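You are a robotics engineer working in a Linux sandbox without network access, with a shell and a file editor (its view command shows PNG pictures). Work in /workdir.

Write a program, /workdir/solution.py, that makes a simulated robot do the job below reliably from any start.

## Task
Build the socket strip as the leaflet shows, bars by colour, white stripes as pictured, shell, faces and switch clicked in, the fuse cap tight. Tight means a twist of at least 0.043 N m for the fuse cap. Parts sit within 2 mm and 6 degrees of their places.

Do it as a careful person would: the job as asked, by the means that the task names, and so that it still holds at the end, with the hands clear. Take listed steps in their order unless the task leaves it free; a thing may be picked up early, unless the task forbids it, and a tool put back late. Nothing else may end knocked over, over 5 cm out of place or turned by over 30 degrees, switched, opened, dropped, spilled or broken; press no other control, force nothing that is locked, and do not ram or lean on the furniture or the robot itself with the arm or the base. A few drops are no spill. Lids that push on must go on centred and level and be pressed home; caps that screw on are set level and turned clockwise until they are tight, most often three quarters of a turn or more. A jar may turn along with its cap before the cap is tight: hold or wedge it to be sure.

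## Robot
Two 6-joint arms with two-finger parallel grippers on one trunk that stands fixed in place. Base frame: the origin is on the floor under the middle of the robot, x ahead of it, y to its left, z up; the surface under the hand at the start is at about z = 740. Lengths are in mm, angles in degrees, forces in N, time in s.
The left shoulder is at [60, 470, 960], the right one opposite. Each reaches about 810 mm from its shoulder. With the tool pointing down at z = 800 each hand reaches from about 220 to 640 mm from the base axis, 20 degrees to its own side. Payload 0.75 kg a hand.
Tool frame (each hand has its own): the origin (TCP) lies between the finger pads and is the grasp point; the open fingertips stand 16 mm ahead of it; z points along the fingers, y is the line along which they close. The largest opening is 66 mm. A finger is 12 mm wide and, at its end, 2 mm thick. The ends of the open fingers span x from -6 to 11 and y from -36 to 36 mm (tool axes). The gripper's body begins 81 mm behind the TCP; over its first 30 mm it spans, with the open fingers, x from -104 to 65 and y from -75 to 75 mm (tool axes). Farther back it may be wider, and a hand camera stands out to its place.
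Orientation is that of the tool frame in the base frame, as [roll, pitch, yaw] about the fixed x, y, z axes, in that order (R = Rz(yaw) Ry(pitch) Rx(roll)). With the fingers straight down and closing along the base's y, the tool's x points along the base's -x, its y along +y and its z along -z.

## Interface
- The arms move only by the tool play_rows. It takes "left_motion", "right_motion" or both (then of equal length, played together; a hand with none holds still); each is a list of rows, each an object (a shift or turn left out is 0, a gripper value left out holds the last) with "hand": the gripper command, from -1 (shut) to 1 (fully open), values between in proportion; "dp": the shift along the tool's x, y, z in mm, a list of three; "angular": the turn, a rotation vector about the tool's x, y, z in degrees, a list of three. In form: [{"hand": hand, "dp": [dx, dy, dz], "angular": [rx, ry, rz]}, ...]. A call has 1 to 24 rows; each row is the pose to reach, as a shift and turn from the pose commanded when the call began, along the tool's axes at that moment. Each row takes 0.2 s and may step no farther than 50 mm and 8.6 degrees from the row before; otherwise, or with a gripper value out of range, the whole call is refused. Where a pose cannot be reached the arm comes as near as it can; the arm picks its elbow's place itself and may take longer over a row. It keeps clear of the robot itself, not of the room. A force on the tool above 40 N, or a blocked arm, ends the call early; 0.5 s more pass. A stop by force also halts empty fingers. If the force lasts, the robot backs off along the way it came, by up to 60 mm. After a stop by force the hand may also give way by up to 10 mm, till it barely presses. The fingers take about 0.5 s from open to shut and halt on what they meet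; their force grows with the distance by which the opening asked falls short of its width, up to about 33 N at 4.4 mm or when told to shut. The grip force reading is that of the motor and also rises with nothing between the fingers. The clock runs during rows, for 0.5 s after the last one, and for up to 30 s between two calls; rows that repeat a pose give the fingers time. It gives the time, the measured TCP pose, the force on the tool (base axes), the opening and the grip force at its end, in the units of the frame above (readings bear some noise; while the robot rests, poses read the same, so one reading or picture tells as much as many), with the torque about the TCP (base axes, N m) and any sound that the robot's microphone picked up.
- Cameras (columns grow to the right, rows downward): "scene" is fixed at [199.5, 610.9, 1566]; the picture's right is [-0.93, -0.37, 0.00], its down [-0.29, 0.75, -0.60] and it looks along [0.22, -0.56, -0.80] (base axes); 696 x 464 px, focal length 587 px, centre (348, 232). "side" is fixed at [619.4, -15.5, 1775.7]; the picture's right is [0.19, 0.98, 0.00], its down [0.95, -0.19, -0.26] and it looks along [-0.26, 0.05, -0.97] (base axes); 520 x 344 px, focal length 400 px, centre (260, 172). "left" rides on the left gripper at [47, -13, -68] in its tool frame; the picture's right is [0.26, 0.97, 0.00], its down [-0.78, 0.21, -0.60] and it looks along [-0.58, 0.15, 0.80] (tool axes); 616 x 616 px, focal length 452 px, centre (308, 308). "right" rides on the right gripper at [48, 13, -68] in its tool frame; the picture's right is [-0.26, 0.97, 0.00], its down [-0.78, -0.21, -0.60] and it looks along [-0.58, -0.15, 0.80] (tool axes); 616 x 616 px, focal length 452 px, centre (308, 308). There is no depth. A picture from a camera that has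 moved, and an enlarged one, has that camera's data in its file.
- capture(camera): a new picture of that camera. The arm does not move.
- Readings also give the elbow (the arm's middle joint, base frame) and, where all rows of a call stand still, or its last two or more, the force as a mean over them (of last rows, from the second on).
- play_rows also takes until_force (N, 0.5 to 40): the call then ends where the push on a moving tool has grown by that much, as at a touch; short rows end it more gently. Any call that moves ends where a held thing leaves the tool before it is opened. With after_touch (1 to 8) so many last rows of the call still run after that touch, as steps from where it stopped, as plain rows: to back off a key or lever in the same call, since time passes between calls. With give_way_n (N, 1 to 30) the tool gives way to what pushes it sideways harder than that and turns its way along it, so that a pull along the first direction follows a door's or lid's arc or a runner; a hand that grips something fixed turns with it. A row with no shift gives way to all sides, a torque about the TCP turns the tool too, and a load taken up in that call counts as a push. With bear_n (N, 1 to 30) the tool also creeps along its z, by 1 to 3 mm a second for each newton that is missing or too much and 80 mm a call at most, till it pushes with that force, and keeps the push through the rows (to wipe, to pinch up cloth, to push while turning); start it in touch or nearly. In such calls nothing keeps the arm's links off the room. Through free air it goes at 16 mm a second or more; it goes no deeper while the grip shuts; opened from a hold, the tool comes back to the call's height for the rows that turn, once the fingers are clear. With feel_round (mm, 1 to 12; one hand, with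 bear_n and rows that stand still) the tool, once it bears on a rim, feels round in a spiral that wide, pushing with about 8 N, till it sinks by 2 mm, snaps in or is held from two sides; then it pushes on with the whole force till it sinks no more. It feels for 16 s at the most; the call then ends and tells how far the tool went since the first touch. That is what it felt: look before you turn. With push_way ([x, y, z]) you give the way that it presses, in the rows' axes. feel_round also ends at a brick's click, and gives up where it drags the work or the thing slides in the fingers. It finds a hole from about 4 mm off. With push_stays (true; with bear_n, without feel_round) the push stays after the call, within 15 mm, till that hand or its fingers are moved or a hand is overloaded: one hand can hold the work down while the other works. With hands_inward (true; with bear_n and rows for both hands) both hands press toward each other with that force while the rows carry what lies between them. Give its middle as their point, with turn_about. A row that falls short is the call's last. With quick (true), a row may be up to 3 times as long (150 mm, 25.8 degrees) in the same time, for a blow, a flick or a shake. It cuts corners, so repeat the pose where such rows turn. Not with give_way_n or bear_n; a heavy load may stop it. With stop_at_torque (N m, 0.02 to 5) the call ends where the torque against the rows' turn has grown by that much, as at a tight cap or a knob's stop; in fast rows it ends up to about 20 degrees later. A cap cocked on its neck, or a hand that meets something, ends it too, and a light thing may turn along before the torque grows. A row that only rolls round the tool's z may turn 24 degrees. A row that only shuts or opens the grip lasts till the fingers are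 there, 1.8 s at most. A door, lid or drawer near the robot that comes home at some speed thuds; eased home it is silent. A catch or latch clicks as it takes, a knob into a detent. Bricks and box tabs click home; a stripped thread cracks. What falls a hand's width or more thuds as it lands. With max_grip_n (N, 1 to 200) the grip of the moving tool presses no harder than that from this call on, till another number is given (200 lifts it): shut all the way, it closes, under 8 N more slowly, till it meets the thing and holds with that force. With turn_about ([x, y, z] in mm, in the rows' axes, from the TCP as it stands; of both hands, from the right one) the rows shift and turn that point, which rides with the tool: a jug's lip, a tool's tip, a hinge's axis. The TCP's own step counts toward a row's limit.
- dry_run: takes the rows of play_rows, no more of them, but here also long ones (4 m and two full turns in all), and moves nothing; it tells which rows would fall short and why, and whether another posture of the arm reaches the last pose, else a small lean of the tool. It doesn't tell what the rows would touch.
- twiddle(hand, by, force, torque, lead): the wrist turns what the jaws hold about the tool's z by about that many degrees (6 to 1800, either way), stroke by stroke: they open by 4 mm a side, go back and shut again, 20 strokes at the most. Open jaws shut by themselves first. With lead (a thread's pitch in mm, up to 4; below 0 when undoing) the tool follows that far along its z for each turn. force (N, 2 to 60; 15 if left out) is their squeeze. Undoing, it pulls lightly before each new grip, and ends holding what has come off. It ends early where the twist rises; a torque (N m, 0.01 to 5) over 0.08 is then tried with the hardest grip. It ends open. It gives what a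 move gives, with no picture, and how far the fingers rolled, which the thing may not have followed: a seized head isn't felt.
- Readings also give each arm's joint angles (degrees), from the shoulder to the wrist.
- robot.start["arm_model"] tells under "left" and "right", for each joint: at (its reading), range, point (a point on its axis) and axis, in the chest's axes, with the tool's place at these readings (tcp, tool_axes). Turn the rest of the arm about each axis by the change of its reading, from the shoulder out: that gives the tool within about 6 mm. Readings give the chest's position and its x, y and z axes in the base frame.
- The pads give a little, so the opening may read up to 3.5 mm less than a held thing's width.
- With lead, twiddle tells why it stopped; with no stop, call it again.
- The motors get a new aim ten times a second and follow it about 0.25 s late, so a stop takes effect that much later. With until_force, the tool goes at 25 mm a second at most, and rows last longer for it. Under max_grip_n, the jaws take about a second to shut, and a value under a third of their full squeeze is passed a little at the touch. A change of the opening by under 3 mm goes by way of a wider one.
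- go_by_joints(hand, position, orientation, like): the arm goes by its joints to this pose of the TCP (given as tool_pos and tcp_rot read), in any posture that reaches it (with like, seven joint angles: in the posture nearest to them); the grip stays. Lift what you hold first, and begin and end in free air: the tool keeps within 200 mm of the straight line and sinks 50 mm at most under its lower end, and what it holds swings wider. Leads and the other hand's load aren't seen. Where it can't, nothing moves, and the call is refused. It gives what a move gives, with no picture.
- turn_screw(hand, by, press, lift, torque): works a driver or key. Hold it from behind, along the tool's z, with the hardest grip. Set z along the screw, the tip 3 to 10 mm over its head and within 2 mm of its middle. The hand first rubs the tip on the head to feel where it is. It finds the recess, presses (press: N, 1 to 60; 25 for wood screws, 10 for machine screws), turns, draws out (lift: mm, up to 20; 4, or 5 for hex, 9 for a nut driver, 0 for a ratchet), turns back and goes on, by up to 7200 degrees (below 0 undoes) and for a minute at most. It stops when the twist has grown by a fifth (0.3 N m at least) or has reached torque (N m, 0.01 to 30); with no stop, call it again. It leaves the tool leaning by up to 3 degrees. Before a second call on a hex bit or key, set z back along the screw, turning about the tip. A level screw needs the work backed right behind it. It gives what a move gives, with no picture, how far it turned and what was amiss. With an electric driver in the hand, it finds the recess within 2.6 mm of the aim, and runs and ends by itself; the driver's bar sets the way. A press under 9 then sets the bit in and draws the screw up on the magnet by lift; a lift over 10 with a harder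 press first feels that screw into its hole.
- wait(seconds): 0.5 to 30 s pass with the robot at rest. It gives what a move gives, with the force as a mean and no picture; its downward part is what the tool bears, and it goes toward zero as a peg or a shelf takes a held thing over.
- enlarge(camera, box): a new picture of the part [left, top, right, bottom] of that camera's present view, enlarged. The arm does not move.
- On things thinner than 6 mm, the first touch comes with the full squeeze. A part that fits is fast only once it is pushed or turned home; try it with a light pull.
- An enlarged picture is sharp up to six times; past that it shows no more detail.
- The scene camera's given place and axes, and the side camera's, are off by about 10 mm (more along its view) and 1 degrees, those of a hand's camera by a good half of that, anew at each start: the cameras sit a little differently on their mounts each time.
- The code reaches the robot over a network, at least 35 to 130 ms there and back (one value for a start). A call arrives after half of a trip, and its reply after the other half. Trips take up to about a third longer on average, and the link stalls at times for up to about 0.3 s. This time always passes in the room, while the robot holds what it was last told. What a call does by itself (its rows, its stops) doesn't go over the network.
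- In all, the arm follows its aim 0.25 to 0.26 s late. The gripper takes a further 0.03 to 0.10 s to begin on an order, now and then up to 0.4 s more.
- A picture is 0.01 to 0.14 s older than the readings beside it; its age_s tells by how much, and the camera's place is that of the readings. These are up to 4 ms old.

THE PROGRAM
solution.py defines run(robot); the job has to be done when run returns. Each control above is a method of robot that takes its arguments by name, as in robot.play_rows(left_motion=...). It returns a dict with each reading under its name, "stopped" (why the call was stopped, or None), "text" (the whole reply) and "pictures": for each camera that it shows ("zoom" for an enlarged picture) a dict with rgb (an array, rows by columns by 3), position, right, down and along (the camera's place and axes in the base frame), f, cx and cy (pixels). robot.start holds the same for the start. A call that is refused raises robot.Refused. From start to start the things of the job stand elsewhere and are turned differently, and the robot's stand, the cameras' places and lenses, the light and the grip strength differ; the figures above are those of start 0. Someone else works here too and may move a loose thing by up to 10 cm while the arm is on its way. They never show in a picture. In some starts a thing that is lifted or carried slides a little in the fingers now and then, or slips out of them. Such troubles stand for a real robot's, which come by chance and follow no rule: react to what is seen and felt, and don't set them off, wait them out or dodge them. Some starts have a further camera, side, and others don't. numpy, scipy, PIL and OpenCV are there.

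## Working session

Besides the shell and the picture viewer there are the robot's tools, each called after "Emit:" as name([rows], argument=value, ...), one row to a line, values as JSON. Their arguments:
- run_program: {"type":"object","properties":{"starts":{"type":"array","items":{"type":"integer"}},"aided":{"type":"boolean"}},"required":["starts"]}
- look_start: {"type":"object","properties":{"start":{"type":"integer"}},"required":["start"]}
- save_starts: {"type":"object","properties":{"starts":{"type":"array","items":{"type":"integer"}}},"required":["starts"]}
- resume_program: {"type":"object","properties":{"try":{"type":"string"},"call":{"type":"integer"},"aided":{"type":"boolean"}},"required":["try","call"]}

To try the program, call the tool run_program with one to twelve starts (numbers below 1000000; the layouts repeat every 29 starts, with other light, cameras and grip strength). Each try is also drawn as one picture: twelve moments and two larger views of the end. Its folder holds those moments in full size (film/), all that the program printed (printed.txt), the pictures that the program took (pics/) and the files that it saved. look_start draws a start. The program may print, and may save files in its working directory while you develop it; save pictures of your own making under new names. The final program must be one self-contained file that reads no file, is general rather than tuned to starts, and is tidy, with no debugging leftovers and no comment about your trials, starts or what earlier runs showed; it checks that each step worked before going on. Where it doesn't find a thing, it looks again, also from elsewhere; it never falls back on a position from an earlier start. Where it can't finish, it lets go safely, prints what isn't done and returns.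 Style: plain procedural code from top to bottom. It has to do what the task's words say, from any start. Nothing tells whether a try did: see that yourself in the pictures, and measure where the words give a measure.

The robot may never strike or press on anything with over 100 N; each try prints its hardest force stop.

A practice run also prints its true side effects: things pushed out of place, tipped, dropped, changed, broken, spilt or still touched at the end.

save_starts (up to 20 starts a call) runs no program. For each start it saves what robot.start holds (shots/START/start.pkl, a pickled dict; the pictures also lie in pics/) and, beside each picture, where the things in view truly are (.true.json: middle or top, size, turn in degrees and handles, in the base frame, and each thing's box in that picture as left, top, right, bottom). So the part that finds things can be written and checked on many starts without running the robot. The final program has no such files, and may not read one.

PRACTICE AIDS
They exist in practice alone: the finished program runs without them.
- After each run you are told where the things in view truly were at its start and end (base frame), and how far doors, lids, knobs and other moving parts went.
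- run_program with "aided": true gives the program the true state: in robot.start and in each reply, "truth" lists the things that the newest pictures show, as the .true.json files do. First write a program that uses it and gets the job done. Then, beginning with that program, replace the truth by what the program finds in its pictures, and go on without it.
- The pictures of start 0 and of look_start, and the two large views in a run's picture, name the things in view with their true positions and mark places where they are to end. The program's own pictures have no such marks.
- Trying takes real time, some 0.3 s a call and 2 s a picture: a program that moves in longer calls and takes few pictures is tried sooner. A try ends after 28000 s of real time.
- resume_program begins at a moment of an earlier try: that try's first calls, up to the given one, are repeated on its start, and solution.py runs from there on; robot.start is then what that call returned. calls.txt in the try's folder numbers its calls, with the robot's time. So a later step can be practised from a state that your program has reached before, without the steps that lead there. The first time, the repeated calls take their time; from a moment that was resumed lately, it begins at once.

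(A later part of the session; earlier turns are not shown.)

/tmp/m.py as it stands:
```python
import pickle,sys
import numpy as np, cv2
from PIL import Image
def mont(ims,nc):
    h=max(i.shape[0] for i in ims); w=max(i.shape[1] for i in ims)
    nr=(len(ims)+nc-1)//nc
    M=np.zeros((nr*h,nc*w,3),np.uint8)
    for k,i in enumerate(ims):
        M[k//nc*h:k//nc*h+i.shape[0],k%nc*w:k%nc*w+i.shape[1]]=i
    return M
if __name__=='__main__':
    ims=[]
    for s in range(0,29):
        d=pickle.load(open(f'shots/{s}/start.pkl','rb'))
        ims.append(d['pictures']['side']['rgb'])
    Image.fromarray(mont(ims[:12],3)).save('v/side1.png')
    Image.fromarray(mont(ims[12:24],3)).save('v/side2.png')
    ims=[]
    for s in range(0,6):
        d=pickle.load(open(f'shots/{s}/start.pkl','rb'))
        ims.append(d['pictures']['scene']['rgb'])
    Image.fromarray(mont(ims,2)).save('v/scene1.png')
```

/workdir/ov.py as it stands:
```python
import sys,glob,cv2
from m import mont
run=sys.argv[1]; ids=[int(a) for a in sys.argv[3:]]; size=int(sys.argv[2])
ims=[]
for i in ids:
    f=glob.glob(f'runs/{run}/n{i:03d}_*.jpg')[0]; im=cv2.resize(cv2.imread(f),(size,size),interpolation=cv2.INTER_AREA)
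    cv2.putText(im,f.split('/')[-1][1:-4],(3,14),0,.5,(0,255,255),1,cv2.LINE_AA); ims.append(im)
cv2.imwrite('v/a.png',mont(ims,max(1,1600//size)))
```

```bash
cd /workdir && sed -n 520,560p src/80_handling.py; echo ------; cat src/60_finding.py; export OPENBLAS_NUM_THREADS=1; python ov.py 048_start63 500 132 133 136 137 144 145; grep -h -B3 "gap" runs/04[3-8]*/log.txt | grep -A2 "looks_seated fuse" | grep gap
```

```text
    seat = min(alike_seats(kind, seat), key=lambda T: norm(turn_of(strip @ T @ inv(THING[name]["pose"]))))
    if norm((apply(strip @ seat, MODEL[kind]["mid"]) - middle_of(name))[:2]) < 15:
        gap = find_at_seat(name, seat)
        if kind in (*CLICKING, "cap") and gap < 5:
            return seat if fasten_in_place(name, seat) else None
        if np.isfinite(gap):
            return seat if gap < 1.1 or (gap < 2.5 and looks_seated(name, seat)) else None
    find_again(name)
------
# ---------------------------------------------------------------------------- finding the parts

PAINT = {"face": "blue", "shutter": "orange", "switch": "red", "inlet": "black", "holder": "black",
         "cap": "black", "fuse": "white"}
SLEEVES = {"brown bar": "orange", "green bar": "green", "blue bar": "blue"}
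LEAST_MERIT = {"face": 0.35, "shutter": 0.3, "bar": 0.27, "switch": 0.22}
LOOSE = ("inlet", "holder", "switch", "cap", *("%s %d" % (kind, k) for kind in ("shutter", "face") for k in (1, 2, 3)))
# The middle and half width of each colour's hue, and its least saturation.
HUES = {"blue": (230, 14, 0.25), "orange": (16, 7, 0.3), "red": (0, 9, 0.25), "wood": (34, 9, 0.15),
        "green": (115, 30, 0.25)}
# Places on a part that are lighter (1) or darker (-1) than the rest of it.
SPOTS = {"face": ([(x, 19, 15.6) for x in (-8, 0, 8)], 1),
         "inlet": ([(-8.4, y, z) for y, z in PINS], 1),
         "cap": ([(x, y, -0.3) for x in (-1, 1) for y in (-1, 1)], -1)}


def paint_of(name):
    return SLEEVES.get(name) or PAINT.get(THING[name]["kind"], "white")


def balance_white(views):
    """Takes each camera's white from the upper shell."""
    top = on_map(THING["upper"]["pose"], "upper", -4)
    for hand in HANDS:
        layers = [plan_view(view, view["rgb"], BOARD_Z + 23) for view in views if view["hand"] == hand]
        pixels = np.concatenate([layer[top & (valid > 0)] for layer, valid in layers])
        ARM[hand]["white"] = np.median(pixels, 0)


def ramp(value, zero, one):
    return np.clip((value - zero) / (one - zero), 0, 1).astype(np.float32)


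def colours(view):
    """For each colour of the parts, how well every pixel matches it (0 to 1)."""
    if "colours" not in view:
        smooth = cv2.GaussianBlur(view["rgb"].astype(np.float32), (0, 0), 0.8)
        balanced = smooth / np.float32(ARM[view["hand"]]["white"])
        hue, saturation, value = cv2.split(cv2.cvtColor(balanced, cv2.COLOR_RGB2HSV))
        view["colours"] = {
            name: ramp(abs((hue - middle + 180) % 360 - 180), half + 2, half - 2) * ramp(saturation, least, least + 0.1)
            for name, (middle, half, least) in HUES.items()}
        small = cv2.resize(value, None, fx=113 / view["f"], fy=113 / view["f"], interpolation=cv2.INTER_AREA)
        usual = cv2.resize(cv2.medianBlur(np.uint8(np.clip(160 * small, 0, 255)), 25), value.shape) / 160
        darker = np.log((usual + 0.03) / (value + 0.03))
        grey = ramp(saturation - 0.02 / (value + 0.01), 0.16, 0.08)
        view["colours"]["black"] = grey * (ramp(value, 0.5, 0.3) + ramp(darker, 0.1, 0.5)) / 2
        view["colours"]["white"] = grey * ramp(darker, -0.1, -0.4)
    return view["colours"]


def directions(count):
    """Unit vectors spread evenly over the sphere."""
    k = np.arange(count)
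    return about(2, 137.5 * k) @ about(1, np.degrees(np.arccos((2 * k + 1) / count - 1))) @ Z


def turned_alike(kind, turns, R, degrees):
    """Which of the turns leave the part standing as R does, to within this angle."""
    alike = alike_seats(kind, pose(R=R))[:, :3, :3]
    return (turns.reshape(-1, 9) @ alike.reshape(-1, 9).T).max(1) > 1 + 2 * np.cos(np.radians(degrees))


@lru_cache(None)
def turns_of(kind):
    """Orientations of the part all round, without those that look alike."""
    tilts = np.array([swing(down, -Z) for down in np.r_[-np.eye(3)[::-1], np.eye(3), directions(180)]])
    turns = (about(2, np.arange(0, 360, 12)) @ tilts[:, None]).reshape(-1, 3, 3)
    keep = np.ones(len(turns), bool)
    for k, R in enumerate(turns):
        if keep[k]:
            keep[k + 1:] &= ~turned_alike(kind, turns[k + 1:], R, 10)
    return turns[keep]


@lru_cache(None)
def aspects_of(kind):
    """For eyes all round the part, a sample of the edges in sight and the length of them all."""
    model, eyes, samples = MODEL[kind], directions(400), []
    for eye in eyes:
        P, D, W = visible_edges(model, model["mid"] + 190 * eye)
        some = np.searchsorted(np.cumsum(W), (spread(96, 1)[:, 0] + 1) / 2 * W.sum())
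        samples.append((P[some] - model["mid"], D[some], W.sum() * model["spacing"]))
    return eyes, *map(np.array, zip(*samples))


def coloured_edge_maps(view, colour, point, cell, margin):
    """Edge maps round the point with pixels of this size. Edges near the colour count most."""
    zoom = apply(inv(view["camera"]), point)[2] / view["f"] / cell
    small = [cv2.resize(layer, None, fx=zoom, fy=zoom, interpolation=cv2.INTER_AREA)
             for layer in (pyramid(view, 0), colours(view)[colour], np.float32(view["free"]))]
    weight = small[2] * (0.3 + 0.7 * cv2.dilate(small[1], np.ones((3, 3))))
    return edge_maps(dict(levels=small[:1], free=weight), 0, margin), zoom


def search(views, kind, colour, point, count=24):
    """Poses near the point, resting a little below it, in which the part's edges match the views best."""
    model, turns = MODEL[kind], turns_of(kind)
    eyes, points, ways, lengths = aspects_of(kind)
    cell = norm(model["high"] - model["low"]) / 36
    lift = -(turns[:, 2] @ (hull_of(kind) - model["mid"]).T).min(1)
    middles = point + (lift[:, None] - 10.5) * Z
    shifts = np.mgrid[-10:11, -10:11, -3:4].reshape(3, -1).T * [cell, cell, 2.3]
    total = np.zeros((len(turns), len(shifts)), np.float32)
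    for view in views:
        maps, zoom = coloured_edge_maps(view, colour, point, cell, 14)
        moves = (project(view, point + shifts) - project(view, point)) * zoom
        column, row = np.round(moves + 14).clip(0, 28).astype(int).T
        back = inv(view["camera"]) @ pose(middles, turns)
        aspect = (inv(back)[:, :3, 3] @ eyes.T).argmax(1)
        Q = apply(back, points[aspect])
        bins = direction_bins(edge_normals(Q, ways[aspect] @ back[:, :3, :3].transpose(0, 2, 1))[0])
        pixels = (Q[..., :2] / Q[..., 2:] * view["f"] + view["centre"] + 0.5) * zoom
        u, v = np.moveaxis(pixels.astype(int).clip(0, maps.shape[1] - 1), 2, 0)
        for k in range(len(turns)):
            total[k] += (maps[bins[k], v[k], u[k]].mean(0)[row, column] - 0.07) * lengths[aspect[k]]
    score, guesses = total.max(1), []
    for _ in range(count):
        k = score.argmax()
        guesses.append(pose(middles[k] + shifts[total[k].argmax()] - turns[k] @ model["mid"], turns[k]))
        score[turned_alike(kind, turns, turns[k], 18)] = -np.inf
    return guesses


def corners_of(shape):
    form, _, low, high = shape
    ring = about(2, np.arange(45, 405, 90 if form == "box" else 22.5))[:, :, 0] * (2**0.5 if form == "box" else 1)
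    return (low + high) / 2 + np.r_[ring + Z, ring - Z] * (high - low) / 2


def silhouette(view, kind, T):
    """The pixels that the coloured blocks of the part cover."""
    drawn = np.zeros(view["free"].shape, np.uint8)
    for shape in MODEL[kind]["shapes"][{"switch": 1, "bar": 4}.get(kind, 0):]:
        if shape[1]:
            pixels = project(view, apply(T, corners_of(shape))).clip(-999, 9999).astype(np.int32)
            cv2.fillConvexPoly(drawn, cv2.convexHull(pixels), 1)
    return drawn


def colour_match(view, kind, colour, T):
    """How much more of the part's colour there is within its outline than just outside."""
    drawn, layer = silhouette(view, kind, T), colours(view)[colour]
    size = int(view["f"] * 5 / apply(inv(view["camera"]), T[:3, 3])[2]) | 1
    around = cv2.dilate(drawn, np.ones((size, size), np.uint8)) - drawn
    within, outside = (cv2.mean(layer, mask * view["free"])[0] for mask in (drawn, around))
    return (within - outside) * (0.1 if colour in ("black", "white") else 0.5)


def spot_match(view, kind, T):
    """How well the part's light or dark spots show (-1 to 1)."""
    if kind not in SPOTS:
        return 0
    spots, sign = np.array(SPOTS[kind][0], float), SPOTS[kind][1]
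    pixels = project(view, apply(T, spots))
    seen = in_sight(view, pixels) & ~screened(MODEL[kind], spots, apply(inv(T), view["camera"][:3, 3]))
    if not seen.any():
        return 0
    light, (u, v) = pyramid(view, 0).min(2), np.round(pixels[seen]).astype(int).T
    usual = np.median(light[silhouette(view, kind, T) > 0])
    return np.tanh(2 * sign * (light[v, u] - usual)).sum() / len(spots)


def lying_flat(kind, T):
    """The nearest pose with a side of the part level, and the angle to it."""
    k = abs(T[2, :3]).argmax()
    turn = turn_of(swing(T[:3, k] * np.sign(T[2, k]), Z))
    return nudged(T, np.r_[0, 0, 0, turn], apply(T, MODEL[kind]["mid"])), norm(turn)


def fit_resting(views, kind, T, stages):
    """Fits a loose part; one that is nearly level is taken to be level."""
    level, angle = lying_flat(kind, T)
    if angle < 7:
        return fit(views, MODEL[kind], level, belief(3, [0.05, 0.05, 10]), stages)[:2]
    return fit(views, MODEL[kind], T, belief(3, 10), stages)[:2]


def merit(views, kind, colour, T, level):
    """How well a fitted pose explains the views. Parts rest on something, mostly upright."""
    model, values = MODEL[kind], []
    for view in views:
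        U, score, _ = fit([view], model, T, belief(0.7, 0.5), WIDE[3:])
        length = edges_in_view(view, model, U)[3].sum() * model["spacing"]
        values.append((score - 0.2) * length / (6 * norm(model["high"] - model["low"]))
                      + colour_match(view, kind, colour, U) + 0.12 * spot_match(view, kind, U))
    lowest = apply(T, hull_of(kind))[:, 2].min()
    return (np.mean(values) + 0.01 * T[2, 2] + 0.02 * (lying_flat(kind, T)[1] < 1)
            - 0.03 * abs(lowest - np.clip(lowest, level - 18, level - 3)))


def variants(kind, T):
    """Poses that are easily taken for this one."""
    mid = MODEL[kind]["mid"]
    turns = {"holder": about(2, np.arange(15, 90, 15)), "inlet": about(0, [90, 180, 270]),
             "face": [*about(2, [90, 180, 270]), about(0, 180)], "cap": about(0, [180])}.get(kind, [])
    return [T @ pose(mid - R @ mid, R) for R in turns]


def recognise(views, kind, colour, point):
    """The merit and the pose of this kind of part, taken for what lies at the point."""
    fits = [fit_resting(views, kind, T, WIDE[:4]) for T in search(views, kind, colour, point)]
    poses = [T for T, _ in sorted(fits, key=lambda pair: -pair[1])[:8]]
    for _ in range(2):
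        poses = [fit_resting(views, kind, T, WIDE[2:5])[0] for T in poses]
        value, T = max(((merit(views, kind, colour, T, point[2]), T) for T in poses), key=lambda pair: pair[0])
        poses = [T, lying_flat(kind, T)[0], *variants(kind, T)]
    return value, T


def supports():
    return {name: thing for name, thing in THING.items()
            if name in ("rack", "block", "upper", "lower") and thing["pose"] is not None}


def vacant(colour, near):
    """The map's cells where no known thing could be taken for a part of this colour.

    Only round the place where a part was lost may it lie on top of something.
    """
    free = np.ones(MAP_XY.shape[:2], bool)
    for name, thing in THING.items():
        alike = colour in ("black", "white", PAINT.get(thing["kind"])) or thing["kind"] == "bar"
        if alike and thing["pose"] is not None:
            corners = apply(thing["pose"], hull_of(thing["kind"]))[:, :2]
            cells = np.round((corners - MAP_XY[0, 0]) / MAP_CELL).astype(np.int32)[:, ::-1]
            under = cv2.fillConvexPoly(np.zeros(free.shape, np.uint8), cv2.convexHull(cells.copy()), 1) > 0
            if near is not None and name in supports():
                under &= norm(MAP_XY - near[:2], axis=2) > 100
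            free &= ~under
    return free


def blobs(views, colour, near):
    """Places where a patch of this colour and of a part's size lies, with its clearness."""
    level = np.full(MAP_XY.shape[:2], BOARD_Z + 5)
    for thing in supports().values():
        level[on_map(thing["pose"], thing["kind"])] = BOARD_Z + 5 + MODEL[thing["kind"]]["high"][2]
    layer, seen = fused(views, [colours(view)[colour] for view in views], level)
    layer = np.float32(layer * ndimage.binary_erosion(vacant(colour, near), iterations=2, border_value=1))
    size = {"blue": 18, "black": 8}.get(colour, 7) / MAP_CELL
    middle = cv2.GaussianBlur(layer, (0, 0), size / 2)
    around = [ndimage.shift(middle, 3 * size * about(2, a)[:2, 0], order=0) for a in range(0, 360, 15)]
    score = (middle - np.minimum(around[:12], around[12:]).max(0)) * seen
    beyond = abs((MAP_XY - STATE["board"][:2, 3]) @ STATE["board"][:2, :2]) - MODEL["board"]["high"][:2]
    score *= ramp(beyond.max(2), 250, 50)
    found = []
    while score.max() > 0.08 and len(found) < 16:
        cell = np.unravel_index(score.argmax(), score.shape)
        found.append((score[cell], np.r_[MAP_XY[cell], level[cell]]))
        score[norm(MAP_XY - MAP_XY[cell], axis=2) < 2.2 * size * MAP_CELL] = 0
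    return found


def examine(point, names):
    """Looks closely at the point, and gives the pose to that one of these parts that lies there."""
    kinds = sorted({THING[name]["kind"] for name in names})
    colour = paint_of(names[0])
    least, views = LEAST_MERIT.get(kinds[0], 0.09), []
    for count in (3, 2):
        for _ in range(count):
            views.append(look_at(point, max(map(radius_of, names)) + 18, unlike=views[-3:]))
        value, T, kind = max(((*recognise(views, kind, colour, point), kind) for kind in kinds),
                             key=lambda found: found[0])
        middle = apply(T, MODEL[kind]["mid"])
        point = np.r_[middle[:2], point[2]]
        say("examine", kind, round(value, 2), middle, "tilt", angle_between(T[:3, 2], Z).round(), yaw_of(T).round())
        if not least / 2 < value < max(least + 0.06, 1.5 * least):
            break
    taken = [name for name, thing in THING.items() if thing["kind"] == kind != "bar" and thing["pose"] is not None
             and norm(middle_of(name) - middle) < radius_of(name) / 2]
    if value < least or taken:
        return
    if kind == "inlet":
        views.append(look_at(point, 35, toward=unit(0.9 * Z - T[:3, 0])))
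        T = recognise(views, kind, colour, point)[1]
    if kind == "fuse" and (2 * Z - X) @ T[:3, 2] < 0:
        T = T @ pose(32 * Z, about(0, 180))
    name = next(name for name in names if THING[name]["kind"] == kind)
    lowest = apply(T, hull_of(kind))[:, 2].min()
    for level in (TABLE_Z, BOARD_Z):
        if abs(lowest - level) < 1.8:
            T = moved(T, (level - lowest) * Z)
    THING[name]["pose"] = T
    note(name, views[-1], T, value, np.eye(6))


def missing(names):
    return [name for name in names if THING[name]["pose"] is None]


def find_parts(views, names, near=None):
    """Examines the patches of the parts' colours, the clearest first, until all are found."""
    for colour in sorted(set(map(paint_of, names)), reverse=True):
        alike = [name for name in names if paint_of(name) == colour]
        found = blobs(views, colour, near)
        if near is not None:
            found.sort(key=lambda blob: -blob[0] / (1 + (norm(blob[1] - near) / 150) ** 2))
        for _, point in found:
            if missing(alike) and vacant(colour, near)[tuple(np.int32((point[:2] - MAP_XY[0, 0]) / MAP_CELL))]:
                with suppress(OutOfReach):
                    examine(point, missing(alike))


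def whiteness(views, point):
    """How much of something light and grey, as the fuse is, the views show round the point."""
    layer = fused(views, [colours(view)["white"] for view in views], point[2])[0]
    return layer[norm(MAP_XY - point[:2], axis=2) < 8].sum()


def find_stands(views):
    """Finds the wooden rack and block on the board, and the bars and the fuse that stand in them."""
    wood = fused(views, [colours(view)["wood"] for view in views], BOARD_Z + 10)[0] > 0.5
    wood = ndimage.binary_fill_holes(wood & on_map(STATE["board"], "board", -8))
    labels, count = ndimage.label(ndimage.binary_opening(wood, iterations=4))
    boxes = [cv2.minAreaRect(np.float32(MAP_XY[labels == k + 1])) for k in range(count)]
    for kind in ("rack", "block"):
        model = MODEL[kind]
        misfits = [norm(sorted(size)[::-1] - (model["high"] - model["low"])[:2]) for _, size, _ in boxes]
        if min(misfits, default=99) > 40:
            raise Trouble("the %s is not to be seen" % kind)
        middle, (length, width), yaw = boxes[np.argmin(misfits)]
        guesses = [flat(*middle, BOARD_Z, yaw + 90 * (width > length) + turn) @ flat(-model["mid"][0], 0, 0)
                   for turn in (0, 180)]
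        view = look_at(np.r_[middle, BOARD_Z + 10], 100, distance=240)
        guess = max(guesses, key=lambda T: whiteness(views, apply(T, 30 * Z)))
        THING[kind]["pose"] = fit([view], model, guess, belief([5, 5, 0.3], [0.1, 0.1, 3]))[0]
        note(kind, view, THING[kind]["pose"], 0, np.eye(6))
        if kind == "rack":
            find_bars(view)
    find_fuse()


def find_fuse():
    """Looks whether the fuse stands in the block."""
    T, views = moved(THING["block"]["pose"], 2 * Z), []
    for way in (1, -1):
        views.append(look_at(apply(T, 20 * Z), 45, Z + way * T[:3, 1], unlike=views))
    T, score, _ = fit(views, MODEL["fuse"], T, belief([3, 3, 0.5], 0.5), screens=[("block", THING["block"]["pose"])])
    tops = np.array([project(view, apply(T, 32 * Z)) for view in views])
    u, v = tops.astype(int).clip(0, len(views[0]["free"]) - 1).T
    white = np.mean([colours(view)["white"][row, column] for view, row, column in zip(views, v, u)])
    note("fuse", views[0], T, score, np.eye(6))
    say("fuse in block", round(score, 2), round(white, 2))
    if score + 0.2 * white > 0.26:
        THING["fuse"]["pose"] = T


def find_bars(view):
    """Tells by their sleeves' colours which bar stands in which slot of the rack."""
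    slots = THING["rack"]["pose"] @ flat(0, np.array([-35, 0, 35]), 2)
    sleeves = np.mgrid[-36:37:8, -2:3, 13:14].reshape(3, -1).T
    u, v = np.moveaxis(project(view, apply(slots, sleeves)).astype(int).clip(0, len(view["free"]) - 1), 2, 0)
    for name in missing(SLEEVES):
        share = colours(view)[SLEEVES[name]][v, u].mean(1)
        say(name, np.round(share * 100))
        if share.max() > 0.55:
            THING[name]["pose"] = slots[share.argmax()]


def in_rack(name):
    local = inv(THING["rack"]["pose"]) @ THING[name]["pose"]
    return local[2, 2] > 0.99 and (abs(local[:3, 3]) < [10, 40, 5]).all()


def find_flat(name):
    """Finds a big flat thing that may no longer be where it was: on the board, or leaning on something."""
    thing, views = THING[name], []
    model, known = MODEL[thing["kind"]], thing["pose"]
    last = on_board(known)
    others = [middle_of(other) for other in ("lower", "upper") if other != name and other in THING]
    level = last @ flat(*np.mgrid[-70:71:70, -70:71:70, 0:1, -48:49:6].reshape(4, -1))
    leans = [pose(22 * Z)] + [pose(12 * Z, rotation(way * np.array(turn)))
                              for way in (-1, 1) for turn in ((25, 0, 0), (0, 6, 0), (0, 12, 0))]
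    free = [hand for hand in HANDS if not ARM[hand]["held"]]
    for hands in (free, HANDS, HANDS, HANDS):
        with suppress(OutOfReach):
            views.append(look_at(last[:3, 3], 400, hands=hands, unlike=views, distance=360))
            slid = [T for T in slide(views[-1], model, level, 2, 14) if all(norm(T[:3, 3] - p) > 40 for p in others)]
            tries = [(views[-1:], T, belief([30, 30, 0.3], [0.2, 0.2, 6]), on_board(T)) for T in [last] + slid[:10]]
            if len(views) > 1:
                guesses = [last @ flat(0, 0, 0, yaw) @ lean for yaw in range(-30, 31, 6) for lean in leans]
                tries += [(views, T, belief(30, 15), T) for T in slide(views[-1], model, guesses, 2, 14)[:15]]
            found = []
            for some, guess, prior, expected in tries:
                set_pose(name, guess)
                found.append(fit(some, model, guess, prior, WIDE, screens_for(name), expected))
            T, score, _ = max(found, key=lambda result: result[1])
            set_pose(name, known)
            note(name, views[-1], T, score, np.eye(6))
            if score > 0.45:
                return set_pose(name, on_board(T) if lies_on_board(T) else T)
    raise Trouble("the %s is not to be seen" % name)


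def find_again(name):
    """Finds a thing that has shifted or fallen: in its stand, round its last place, or anywhere."""
    if name in ("lower", "upper"):
        return find_flat(name)
    near = middle_of(name) * [1, 1, 0] + (BOARD_Z + 5) * Z
    THING[name]["pose"], views = None, []
    if name in SLEEVES:
        find_flat("rack")
        find_bars(look_at(middle_of("rack"), 100, distance=240))
    if name == "fuse":
        find_flat("block")
        find_fuse()
    if missing([name]):
        for _ in range(3):
            views.append(look_at(near, 400, unlike=views, distance=330))
        find_parts(views, [name], near)
    if missing([name]):
        find_parts(survey_views("left") + survey_views("right"), [name], near)
    if missing([name]):
        raise Trouble("the %s is not to be seen" % name)


def survey():
    """Calibrates the arms and finds everything, with a second and third round from other places."""
    for name in ("lower", "upper", "rack", "block", "fuse", *SLEEVES, *LOOSE):
        THING[name] = dict(kind=next(word for word in name.split() if word in MODEL), pose=None)
    for shift in ((0, 0), (-30, 40), (20, -50)):
        views = survey_views("left", shift) + survey_views("right", shift)
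        if missing(["lower"]):
            places = calibrate_by(views)
            if places is None:
                continue
            STATE["board"] = places["board"]
            THING["lower"]["pose"], THING["upper"]["pose"] = places["lower"], places["upper"]
            balance_white(views)
        with suppress(Trouble):
            if missing(["rack", "block", "fuse", *SLEEVES]):
                find_stands(views)
            find_parts(views, missing([*LOOSE, *SLEEVES, "fuse"]))
        if not missing(THING):
            return
    raise Trouble("not found: " + ", ".join(missing(THING)))
   gap [36. 32. 21. 22.  8. 18.  9. 15.] -0.2
   gap [35. 32. 20. 22. 12. 13.  7. 12.] -0.2
   gap [34. 21. 19. 15.  9. 10. 13.  6.] 0.1
   gap [30. 23. 23. 20. 15. 11. 21. 18.] 0.5
   gap [32. 25. 22. 17. 13. 13. 14.  9.] -0.3
   gap [37. 25. 23. 21. 16. 14. 12. 11.] -0.2
   gap [34. 24. 19. 17. 14.  6. 13.  9.] -0.1
   gap [27. 22. 16. 15.  4.  7.  8.  7.] -0.6
   gap [28. 18.  9.  9.  6.  9.  9.  5.] -0.7
   gap [29. 18. 13. 14.  5.  9.  8. 10.] -0.8
```

View /workdir/v/a.png

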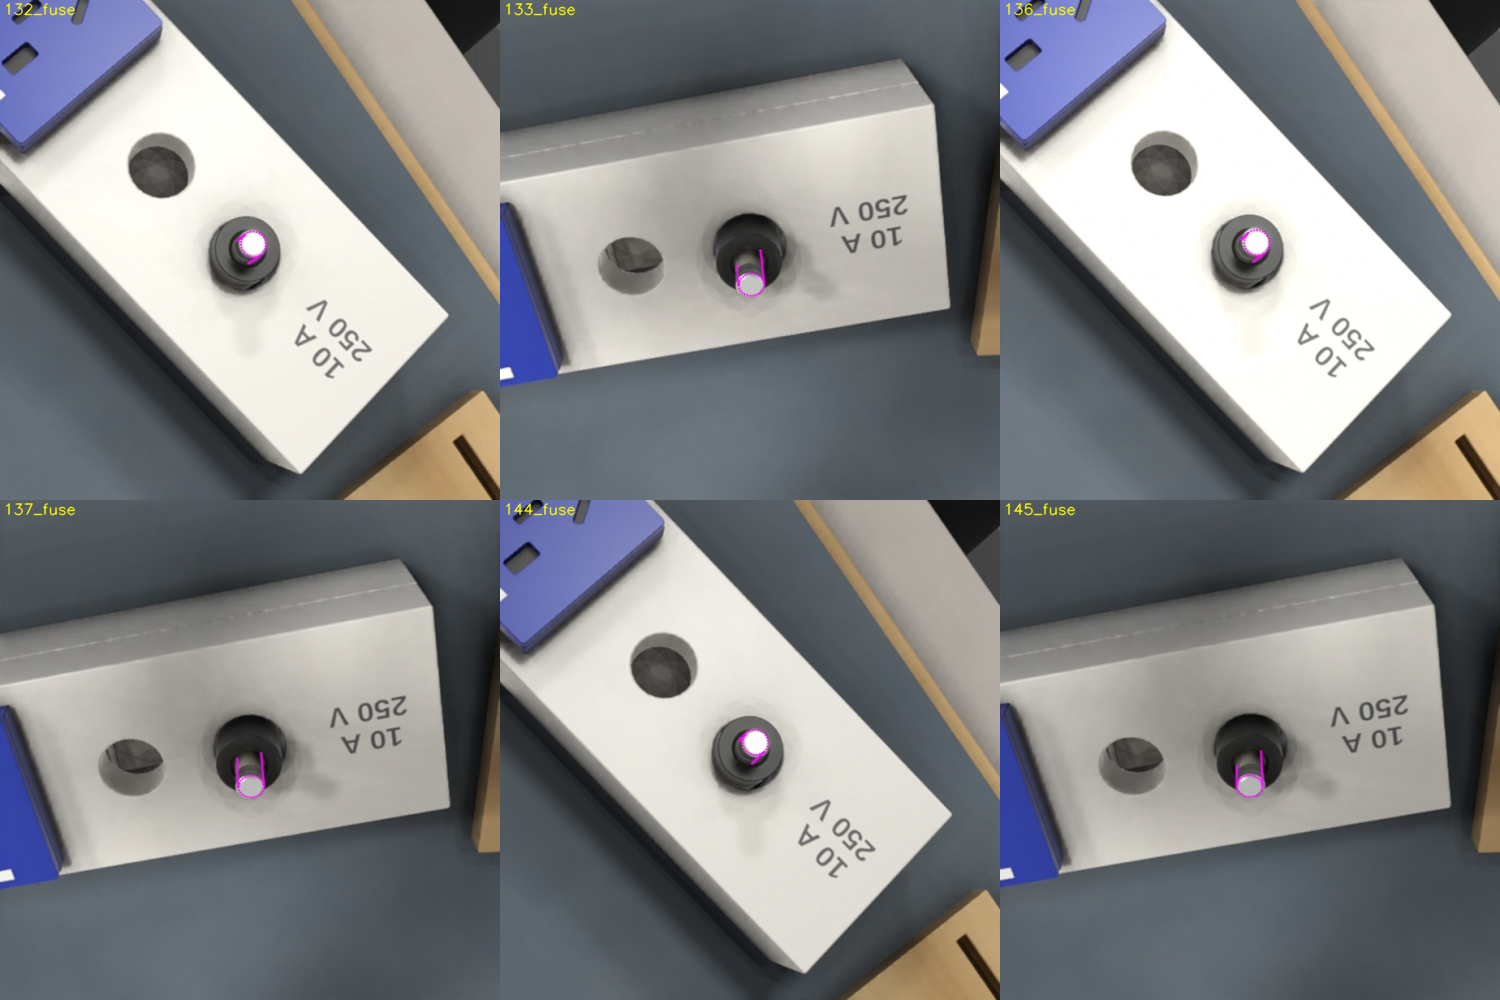

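```bash
cd /workdir && cat > sm.py <<'E'
import re,glob,collections,numpy as np
D=collections.defaultdict(list)
for f in sorted(glob.glob('runs/0[34]*/log.txt')):
    last=None
    for l in open(f):
        m=re.match(r'\s+\[\d+\] (\w+) (.*?) (-?\d\.\d\d) ',l)
        if m: last=(m.group(1),m.group(2))
        m=re.match(r'\s+gap \[(.*)\] (\S+)',l)
        if m and last:
            v=[float(x) for x in m.group(1).split()]
            k=[w for w in last[1].split() if w in('bar','shutter','inlet','holder','fuse','cap','face','switch','upper')][0]
            D[k].append((max(v),float(m.group(2)),f[5:16],last[0]))
for k,v in D.items():
    v.sort()
    print(k,len(v),'median',np.median([x[0] for x in v]))
    print('   ',[(int(a),b,c[:3]+'/'+c[9:],d[:3]) for a,b,c,d in v[:14]])
E
python sm.py; grep -n "carry lower" -A8 runs/048_start63/log.txt | head -40; cat runs/048_start37/calls.txt | tail -12 | cut -c1-400
```

```text
33:carry lower left -5.9 [530. 220. 751.] -105.0 tilt 0.0
34-  [14] sight_part lower 0.57 [0.4 0.1 0.6] [ 0.2 -0.2 -0. ] sd [0.  0.1 0.2]
35-   at grasp [-0.1 -1.3  0.6] 10
36-   closed 55.6 56.0 [ 0.2  0.1 -1.4]
37-  [15] pick lower 0.54 [ 0.2 -0.   0.1] [-0.  -0.  -0.1] sd [1. 1. 1.]
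38-Trying again: the lower slipped from the fingers
39-  [16] place_strip lower 0.49 [ -20.7 -131.4  -65.4] [-0.3 -0.3 10.2] sd [1. 1. 1.]
40-strip plan -3.632734009320509
41:carry lower left -3.6 [530. 190. 751.] -110.0 tilt 0.0
42-  [17] sight_part lower 0.54 [ 0.8 -2.7  0.6] [0.2 0.  0. ] sd [0.  0.2 0.2]
43-   at grasp [-0.4 -1.6 -0.7] 10
44-   closed 55.6 56.0 [1.7 0.2 0. ]
45-  [18] pick lower 0.52 [ 1.7 -0.4 -0. ] [-0.  -0.4  0.1] sd [1. 1. 1.]
46-   in hand 0.52 0.47 change 0.2 [-0.1  0.   0.1] [-0.  0. -0.]
47-  [19] set_down lower 0.47 [0.1 0.3 0.3] [ 0.1  0.1 -0. ] sd [1. 1. 1.]
48-  [20] sees_strip lower 0.51 [0.4 0.1 0.7] [ 0.3 -0.  -0.2] sd [0.1 0.2 0.2]
49-brown bar direct left 0.6 t 338.3
--
151:carry lower left -8.9 [400.  55. 751.] -80.0 tilt 0.0
152-  [65] sight_part lower 0.58 [-0.   0.2 -0.4] [ 0.1  0.  -0.1] sd [0.1 0.1 0.2]
153-   at grasp [ 0.8 -0.2 -1.2] 10
154-   closed 55.5 56.0 [-0.   0.9 -0.1]
155-  [66] pick lower 0.59 [-0.1  0.2 -0.1] [-0. -0.  0.] sd [1. 1. 1.]
156-   in hand 0.59 0.51 change 0.2 [-0.  -0.   0.1] [-0. -0.  0.]
157-  [67] set_down lower 0.51 [-0.   0.   0.1] [ 0. -0. -0.] sd [1. 1. 1.]
158-  [68] sees_strip lower 0.54 [ 0.6  0.2 -0.6] [ 0.1 -0.  -0. ] sd [0.1 0.1 0.2]
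159-shutter 1 direct left 12.7 t 671.0
419 831.0 s play_rows
420 832.7 s play_rows
421 832.8 s enlarge
422 835.0 s play_rows
423 836.1 s wait
424 836.9 s play_rows
425 837.9 s wait
426 838.9 s play_rows
427 840.2 s play_rows
428 842.4 s play_rows
429 843.8 s play_rows
430 847.4 s play_rowsTraceback (most recent call last):
  File "/workdir/sm.py", line 11, in <module>
    k=[w for w in last[1].split() if w in('bar','shutter','inlet','holder','fuse','cap','face','switch','upper')][0]
      ~~~~~~~~~~~~~~~~~~~~~~~~~~~~~~~~~~~~~~~~~~~~~~~~~~~~~~~~~~~~~~~~~~~~~~~~~~~~~~~~~~~~~~~~~~~~~~~~~~~~~~~~~~~^^^
IndexError: list index out of range
```

```bash
cd /workdir && sed -i "s/'switch','upper')\]\[0\]/'switch','upper','lower')][0]/" sm.py && python sm.py; grep -n "left the tool\|thud" -r runs/048_start37/*.txt | cut -c1-300 | tail; sed -n '/^def spare_place/,/^def /p' src/70_planning.py; cat x.py | sed -n 1,80p
```

```text
lower 94 median 79.0
    [(30, 2.0, '031/43', 'see'), (32, -0.2, '036/65', 'see'), (33, -0.7, '036/64', 'see'), (35, -0.6, '034/35', 'see'), (36, -0.2, '034/48', 'see'), (36, 0.3, '032/3/', 'see'), (36, 0.8, '031/43', 'see'), (37, 1.9, '031/43', 'see'), (39, 2.8, '031/43', 'see'), (41, -0.1, '034/35', 'see'), (47, -0.3, '036/64', 'see'), (47, 0.0, '036/64', 'see'), (50, -0.3, '034/35', 'see'), (50, 0.1, '034/36', 'see')]
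bar 106 median 78.0
    [(30, 0.9, '034/35', 'adv'), (30, 3.9, '034/36', 'adv'), (30, 9.7, '034/36', 'adv'), (32, 4.9, '034/48', 'adv'), (34, 4.7, '034/35', 'adv'), (36, 0.8, '034/48', 'adv'), (48, 6.4, '045/45', 'loo'), (54, -0.2, '045/45', 'loo'), (56, 5.8, '045/45', 'rec'), (57, 5.6, '045/45', 'loo'), (57, 5.8, '045/45', 'loo'), (58, 5.8, '045/45', 'loo'), (59, 1.0, '045/45', 'loo'), (59, 6.3, '045/45', 'loo')]
inlet 28 median 52.0
    [(20, 0.2, '034/36', 'adv'), (24, -0.8, '037/81', 'rec'), (24, -0.4, '038/81', 'rec'), (26, 1.8, '034/48', 'adv'), (28, -1.1, '034/35', 'adv'), (39, 0.3, '041/71', 'loo'), (45, -0.2, '045/45', 'loo'), (45, 0.1, '048/63', 'loo'), (47, 1.4, '041/78', 'loo'), (48, 0.2, '041/78', 'loo'), (49, 1.3, '041/78', 'loo'), (50, -0.2, '048/37', 'loo'), (51, 0.3, '037/81', 'loo'), (52, 0.1, '039/56', 'loo')]
holder 21 median 52.0
    [(17, 2.8, '034/48', 'adv'), (18, 3.8, '034/36', 'adv'), (22, -0.4, '034/35', 'adv'), (42, -0.4, '048/63', 'loo'), (43, -0.2, '039/59', 'loo'), (43, 0.2, '045/45', 'loo'), (47, 0.9, '037/81', 'loo'), (50, -0.3, '039/56', 'loo'), (50, 0.1, '038/81', 'loo'), (51, -0.1, '039/70', 'loo'), (52, -0.2, '041/71', 'loo'), (52, -0.2, '041/78', 'loo'), (53, -0.6, '045/54', 'loo'), (53, -0.2, '041/77', 'loo')]
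shutter 90 median 84.0
    [(31, 2.7, '034/48', 'adv'), (35, 3.1, '034/35', 'adv'), (69, 2.6, '045/45', 'loo'), (71, 1.9, '045/54', 'loo'), (71, 2.0, '045/54', 'loo'), (71, 2.0, '045/54', 'loo'), (71, 2.6, '045/45', 'loo'), (72, 2.7, '045/45', 'rec'), (72, 3.4, '045/54', 'loo'), (74, 2.2, '045/54', 'loo'), (74, 5.0, '045/45', 'loo'), (75, 2.4, '045/54', 'rec'), (77, -0.6, '039/70', 'loo'), (78, 3.8, '039/70', 'loo')]
face 3 median 19.0
    [(15, 4.8, '034/35', 'adv'), (19, 1.8, '034/48', 'adv'), (108, 0.8, '046/39', 'rec')]
fuse 21 median 31.0
    [(19, 0.4, '034/35', 'adv'), (21, -0.5, '048/63', 'rec'), (26, -0.9, '034/48', 'adv'), (27, -0.6, '048/63', 'loo'), (27, -0.5, '041/77', 'loo'), (28, -0.7, '048/63', 'loo'), (28, -0.3, '039/67', 'loo'), (29, -0.8, '048/63', 'loo'), (29, -0.4, '041/78', 'loo'), (30, 0.5, '045/54', 'loo'), (31, -0.4, '041/71', 'loo'), (32, -0.3, '048/46', 'loo'), (34, -0.5, '039/56', 'loo'), (34, -0.1, '048/53', 'loo')]
switch 2 median 8.0
    [(7, 3.4, '034/35', 'adv'), (9, 2.4, '034/48', 'adv')]
cap 2 median 14.0
    [(13, -0.4, '034/48', 'adv'), (15, -0.9, '034/35', 'adv')]
def spare_place(hand):
    """Where to put down what the hand holds: upright on a bare spot, else where it came from."""
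    arm = ARM[hand]
    if arm["held"] not in LOOSE:
        return arm["origin"]
    kind, fields = THING[arm["held"]]["kind"], heights([arm["held"]])
    places = resting(kind, -Z, free_spots(fields, radius_of(arm["held"])))
    chosen = np.arange(len(grasps_of(kind)["cost"])) == arm["grasp"]
    cost = grasp_costs(hand, kind, places, "opening", fields, chosen).min(1)
    return places[cost.argmin()] if np.isfinite(cost.min()) else arm["origin"]


def widest_opening(name, goal, width, least):
# development helpers
import sys; sys.path.insert(0,'/workdir')
from main import *
import main, pickle, time
np.set_printoptions(precision=1,suppress=True,linewidth=200)
N=[0]
import builtins
def log(*a): builtins.print(*a,file=open('log.txt','a'))
def note(name,view,T,score,firmness):
    try: note_(name,view,T,score,firmness)
    except Exception as e: log('note failed',name,score,e)
def note_(name,view,T,score,firmness):
    th=THING[name]; m=MODEL[th['kind']]; before=T if th['pose'] is None else th['pose']; im=view['rgb'].copy()
    for u in edges_in_view(view,m,T,screens_for(name) if th["pose"] is not None else ())[1]: cv2.circle(im,(int(u[0]*8),int(u[1]*8)),5,(255,0,255),-1,cv2.LINE_AA,3)
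    N[0]+=1; cv2.imwrite(f'n{N[0]:03d}_{name}.jpg'.replace(' ','_'),im[...,::-1])
    if False:
        h=view['hand']; pickle.dump(dict(name=name,kind=th['kind'],T=T,before=before,jpg=cv2.imencode('.jpg',view['rgb'],[1,95])[1],view={k:view[k] for k in('hand','f','width','centre','q')},arm={k:ARM[h][k] for k in('errors','given_mount','white')}),open(f'h{N[0]:03d}.pkl','wb'))
    sd=np.sqrt(np.diag(inv(firmness+belief(50,50))))
    log(f'  [{N[0]}] {sys._getframe(3).f_code.co_name} {name} {score:.2f}',apply(T,m['mid'])-apply(before,m['mid']),turn_of(T@inv(before)),'sd',sd[:3])
main.say=log
def both(*a): log(*a); builtins.print(*a)
main.print=both
main.note=note
KIND={'lower shell':'lower','upper shell':'upper','power inlet':'inlet','fuse holder':'holder','ceramic fuse':'fuse','safety shutter':'shutter','switch button':'switch','fuse cap':'cap','socket face':'face'}
def from_truth(TR,L):
    tl=[t for t in TR if t['name']=='lower shell'][0]
    W=L['lower']@inv(flat(*tl['centre'][:2],751,tl['yaw'])); STATE['board']=L['board']; STATE['W']=W
    for t in TR:
        kind='bar' if 'bar' in t['name'] else KIND.get(t['name'])
        if not kind: continue
        name=t['name'].split()[0]+' bar' if kind=='bar' else kind
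        if kind in('shutter','face'): name+=' %d'%sum(x['kind']==kind for x in THING.values())
        THING[name]=dict(kind=kind,pose=L.get(kind,W@flat(*t['centre'][:2],t['foot_top_z'][0],t['yaw'])),tilt=t['tilt'])
    THING['rack']=dict(kind='rack',pose=moved(THING['green bar']['pose'],-2*Z)); THING['block']=dict(kind='block',pose=moved(THING['fuse']['pose'],-2*Z))
def dump(tag):
    pickle.dump((ARM,THING,{k:v for k,v in STATE.items() if k not in('robot','reply','lens')}),open(f'state_{tag}.pkl','wb')); log('dump',tag,'t',STATE['reply']['time_s'])
def restore(robot,path):
    a,t,s=pickle.load(open(path,'rb')); ARM.update(a); THING.update(t); STATE.update(s); STATE['robot']=robot; take_in(robot.start)
SEAT={**{c+' bar':(flat(45,y,3),7) for c,y in GROOVES_Y.items()},'inlet':(flat(-118.6,0,3),19),'holder':(flat(-82,0,3),7),'upper':(flat(0,0,16),21.7),**{f'shutter {i}':(flat(u,0,29.3),2.7) for i,u in enumerate(SOCKETS_X)},**{f'face {i}':(flat(u,0,32),7) for i,u in enumerate(SOCKETS_X)},'fuse':(flat(-82,0,24),24),'switch':(flat(-52,0,27),12),'cap':(flat(-82,0,44),4)}
def force(h): return np.array(STATE['reply'][h+'_wrist_force'])
def sound(): return [l for l in STATE['reply']['text'].split('\n') if 'sound' in l.lower() or 'click' in l.lower()]
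def tell(robot,h,names):
    r=robot.capture(camera='scene'); W=STATE['W']
    lo=[t for t in r['truth'] if t['name']=='lower shell']
    for t in r['truth']:
        if any(n in t['name'] for n in names): print('   truth',t['name'],t['centre'],t['yaw'],t['tilt'],t.get('foot_top_z'))
LOG=[]
_play=main.play
def play(hand,aims,grip=None,**o):
    r=_play(hand,aims,grip,**o)
    LOG.append(dict(hand=hand,aim=np.array(aims[-1]),q=ARM[hand]['q'].copy(),F=np.array(r[hand+'_wrist_force']),M=np.array(r[hand+'_wrist_torque']),stopped=r['stopped'],o=o))
    s=short(r)
    if s: log('      *',s)
    return r
main.play=play
def short(r): return ' | '.join(l for l in r['text'].split('\n') if l and not any(l.startswith(k) for k in('left_','right_','chest','time_s','left joints','right joints','stops so far')))[:260]
main.force=force; main.checkpoint=dump


def report(TR):
    tl=[t for t in TR if t['name']=='lower shell'][0]; W=STATE['W']=THING['lower']['pose']@inv(flat(*tl['centre'][:2],751,tl['yaw'])); o=[]
    for n,th in THING.items():
        c=[t for t in TR if (n.split()[0] in t['name'] and 'bar' in t['name'] if th['kind']=='bar' else KIND.get(t['name'])==th['kind'])]
        if not c or th['pose'] is None: continue
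        t=min(c,key=lambda t:norm(apply(W,np.array(t['centre']))-middle_of(n))); e=norm(apply(W,np.array(t['centre']))-middle_of(n)); per=360/FOLD[th['kind']]
        dy=(yaw_of(inv(W)@th['pose'])-t['yaw']+per/2)%per-per/2 if per>20 and t['tilt']<60 else 0; dt=angle_between(th['pose'][:3,2],Z)-t['tilt']
        if e>3 or abs(dy)>4 or abs(dt)>4: o.append(f'{n} e{e:.0f} yaw{dy:.0f} tilt{dt:.0f}')
    print('REPORT',o,'t',STATE['reply']['time_s'],'cpu',round(time.process_time()))

def run(robot):
    import traceback
    try: main.run(robot)
    except Exception as e:
        log(traceback.format_exc()); builtins.print('EXC',repr(e)[:150])
        try: dump('exc')
        except Exception: pass
def quiet(*a):
    log(*a)
    if a[0].startswith(('Not done','The socket')): builtins.print(a[0][:40])
main.print=quiet
```

```bash
cd /workdir && grep -H "examine fuse" runs/*/log.txt | grep -v 048_start63 | cut -c1-110 | head -30; grep -h "fuse in block" runs/04*/log.txt runs/039*/log.txt | sort | head -40 | tr '\n' ';'; grep -n -A8 '"holder"' src/20_models.py | head -40; grep -n '"fuse"' src/20_models.py; grep -n "1048.4" runs/048_start63/calls.txt; sed -n '/^def look_at/,/^def /p' src/50_survey.py
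```

```text
runs/048_start37/log.txt:examine fuse 0.02 [ 195.2 -223.4  753.2] tilt 90.0 179.0
runs/048_start37/log.txt:examine fuse 0.11 [ 751.  -448.9  745.7] tilt 90.0 179.0
runs/048_start37/log.txt:examine fuse 0.1 [ 751.1 -448.9  745.6] tilt 90.0 -1.0
fuse in block 0.02 0.0;fuse in block 0.05 0.0;fuse in block 0.05 0.0;fuse in block 0.07 0.0;fuse in block 0.07 0.25;fuse in block 0.07 0.26;fuse in block 0.07 0.27;fuse in block 0.07 0.28;fuse in block 0.07 0.34;fuse in block 0.08 0.0;fuse in block 0.14 0.51;fuse in block 0.2 0.52;fuse in block 0.22 0.5;fuse in block 0.22 0.51;fuse in block 0.25 1.0;fuse in block 0.26 0.84;fuse in block 0.27 0.84;fuse in block 0.27 1.0;fuse in block 0.28 0.5;fuse in block 0.3 0.5;fuse in block 0.3 0.91;fuse in block 0.32 0.95;fuse in block 0.32 1.0;fuse in block 0.34 1.0;fuse in block 0.35 0.95;fuse in block 0.38 0.85;130:    "holder": make_model([slab(0, 0, 20, 20, 0, 8), rod(0, 0, 16, 8, 45),
131-                          rod(0, 0, 7.2, 20, 45, False)], rounding=0.45),
132-    "shutter": make_model([slab(0, 0, 22, 16, 0, 3), slab(0, 0, 15, 5, 3, 13)], spacing=0.8),
133-    "face": make_model([slab(0, 0, 40, 40, 0, 6), slab(0, 0, 46, 46, 6, 15), slab(0, 0, 35, 35, 0, 12, False)],
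134-                       [(0, 19, 24, 3.1, 15, 0), (7.5, 9, 4, 8, 15, 0), (-7.5, 9, 4, 8, 15, 0),
135-                        (0, 0, 2, 8, 15, 0), (7.5, -10, 2, 8, 15, -30), (-7.5, -10, 2, 8, 15, 30)],
136-                       1.3, 0.5),
137-    "fuse": make_model([rod(0, 0, 6, 0, 32)], spacing=0.7, rounding=0.3),
138-    "switch": make_model([rod(0, 0, 15, 0, 12.2), rod(0, 0, 22, 12.2, 21), rod(0, 0, 15, 21, 25)]),
137:    "fuse": make_model([rod(0, 0, 6, 0, 32)], spacing=0.7, rounding=0.3),
564:564 1048.4 s play_rows
def look_at(point, radius, toward=Z, hands=HANDS, unlike=(), distance=190):
    """A close view of the point, from about the given direction and not from those of others."""
    yaw, tilt = (a.ravel() for a in np.meshgrid(np.arange(0, 360, 15), np.arange(-45, 31, 7.5)))
    options = []
    for hand in hands:
        poses = looking(hand, point, distance, yaw, tilt)
        back = -(poses @ mount(hand))[:, :3, 2]
        lowest = apply(poses, carried_points(hand))[..., 2].min(1)
        poses = moved(poses, back * (np.maximum(BOARD_Z + 80 - lowest, 0) / back[:, 2])[:, None])
        q = joints_for(hand, poses)
        cost = angle_between(back, toward) + 0.12 * abs(q - ARM[hand]["q"]).max(1)
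        cost += 25 * (hand != STATE.get("active")) + 1000 * (~within_range(q, 3) | (body_gap(poses) < 15))
        cost += 4 * np.maximum(angle_between(back, Z) - 45, 0)
        for view in unlike:
            cost += 3 * np.maximum(40 - angle_between(back, view["camera"][:3, 3] - point), 0)
        options.append((cost.min(), hand, poses[cost.argmin()]))
    cost, hand, goal = min(options, key=lambda option: option[0])
    if cost >= 1000:
        raise OutOfReach("no camera reaches the place %s" % point.round())
    bring(hand, goal)
    return snap(hand, point, radius)
```

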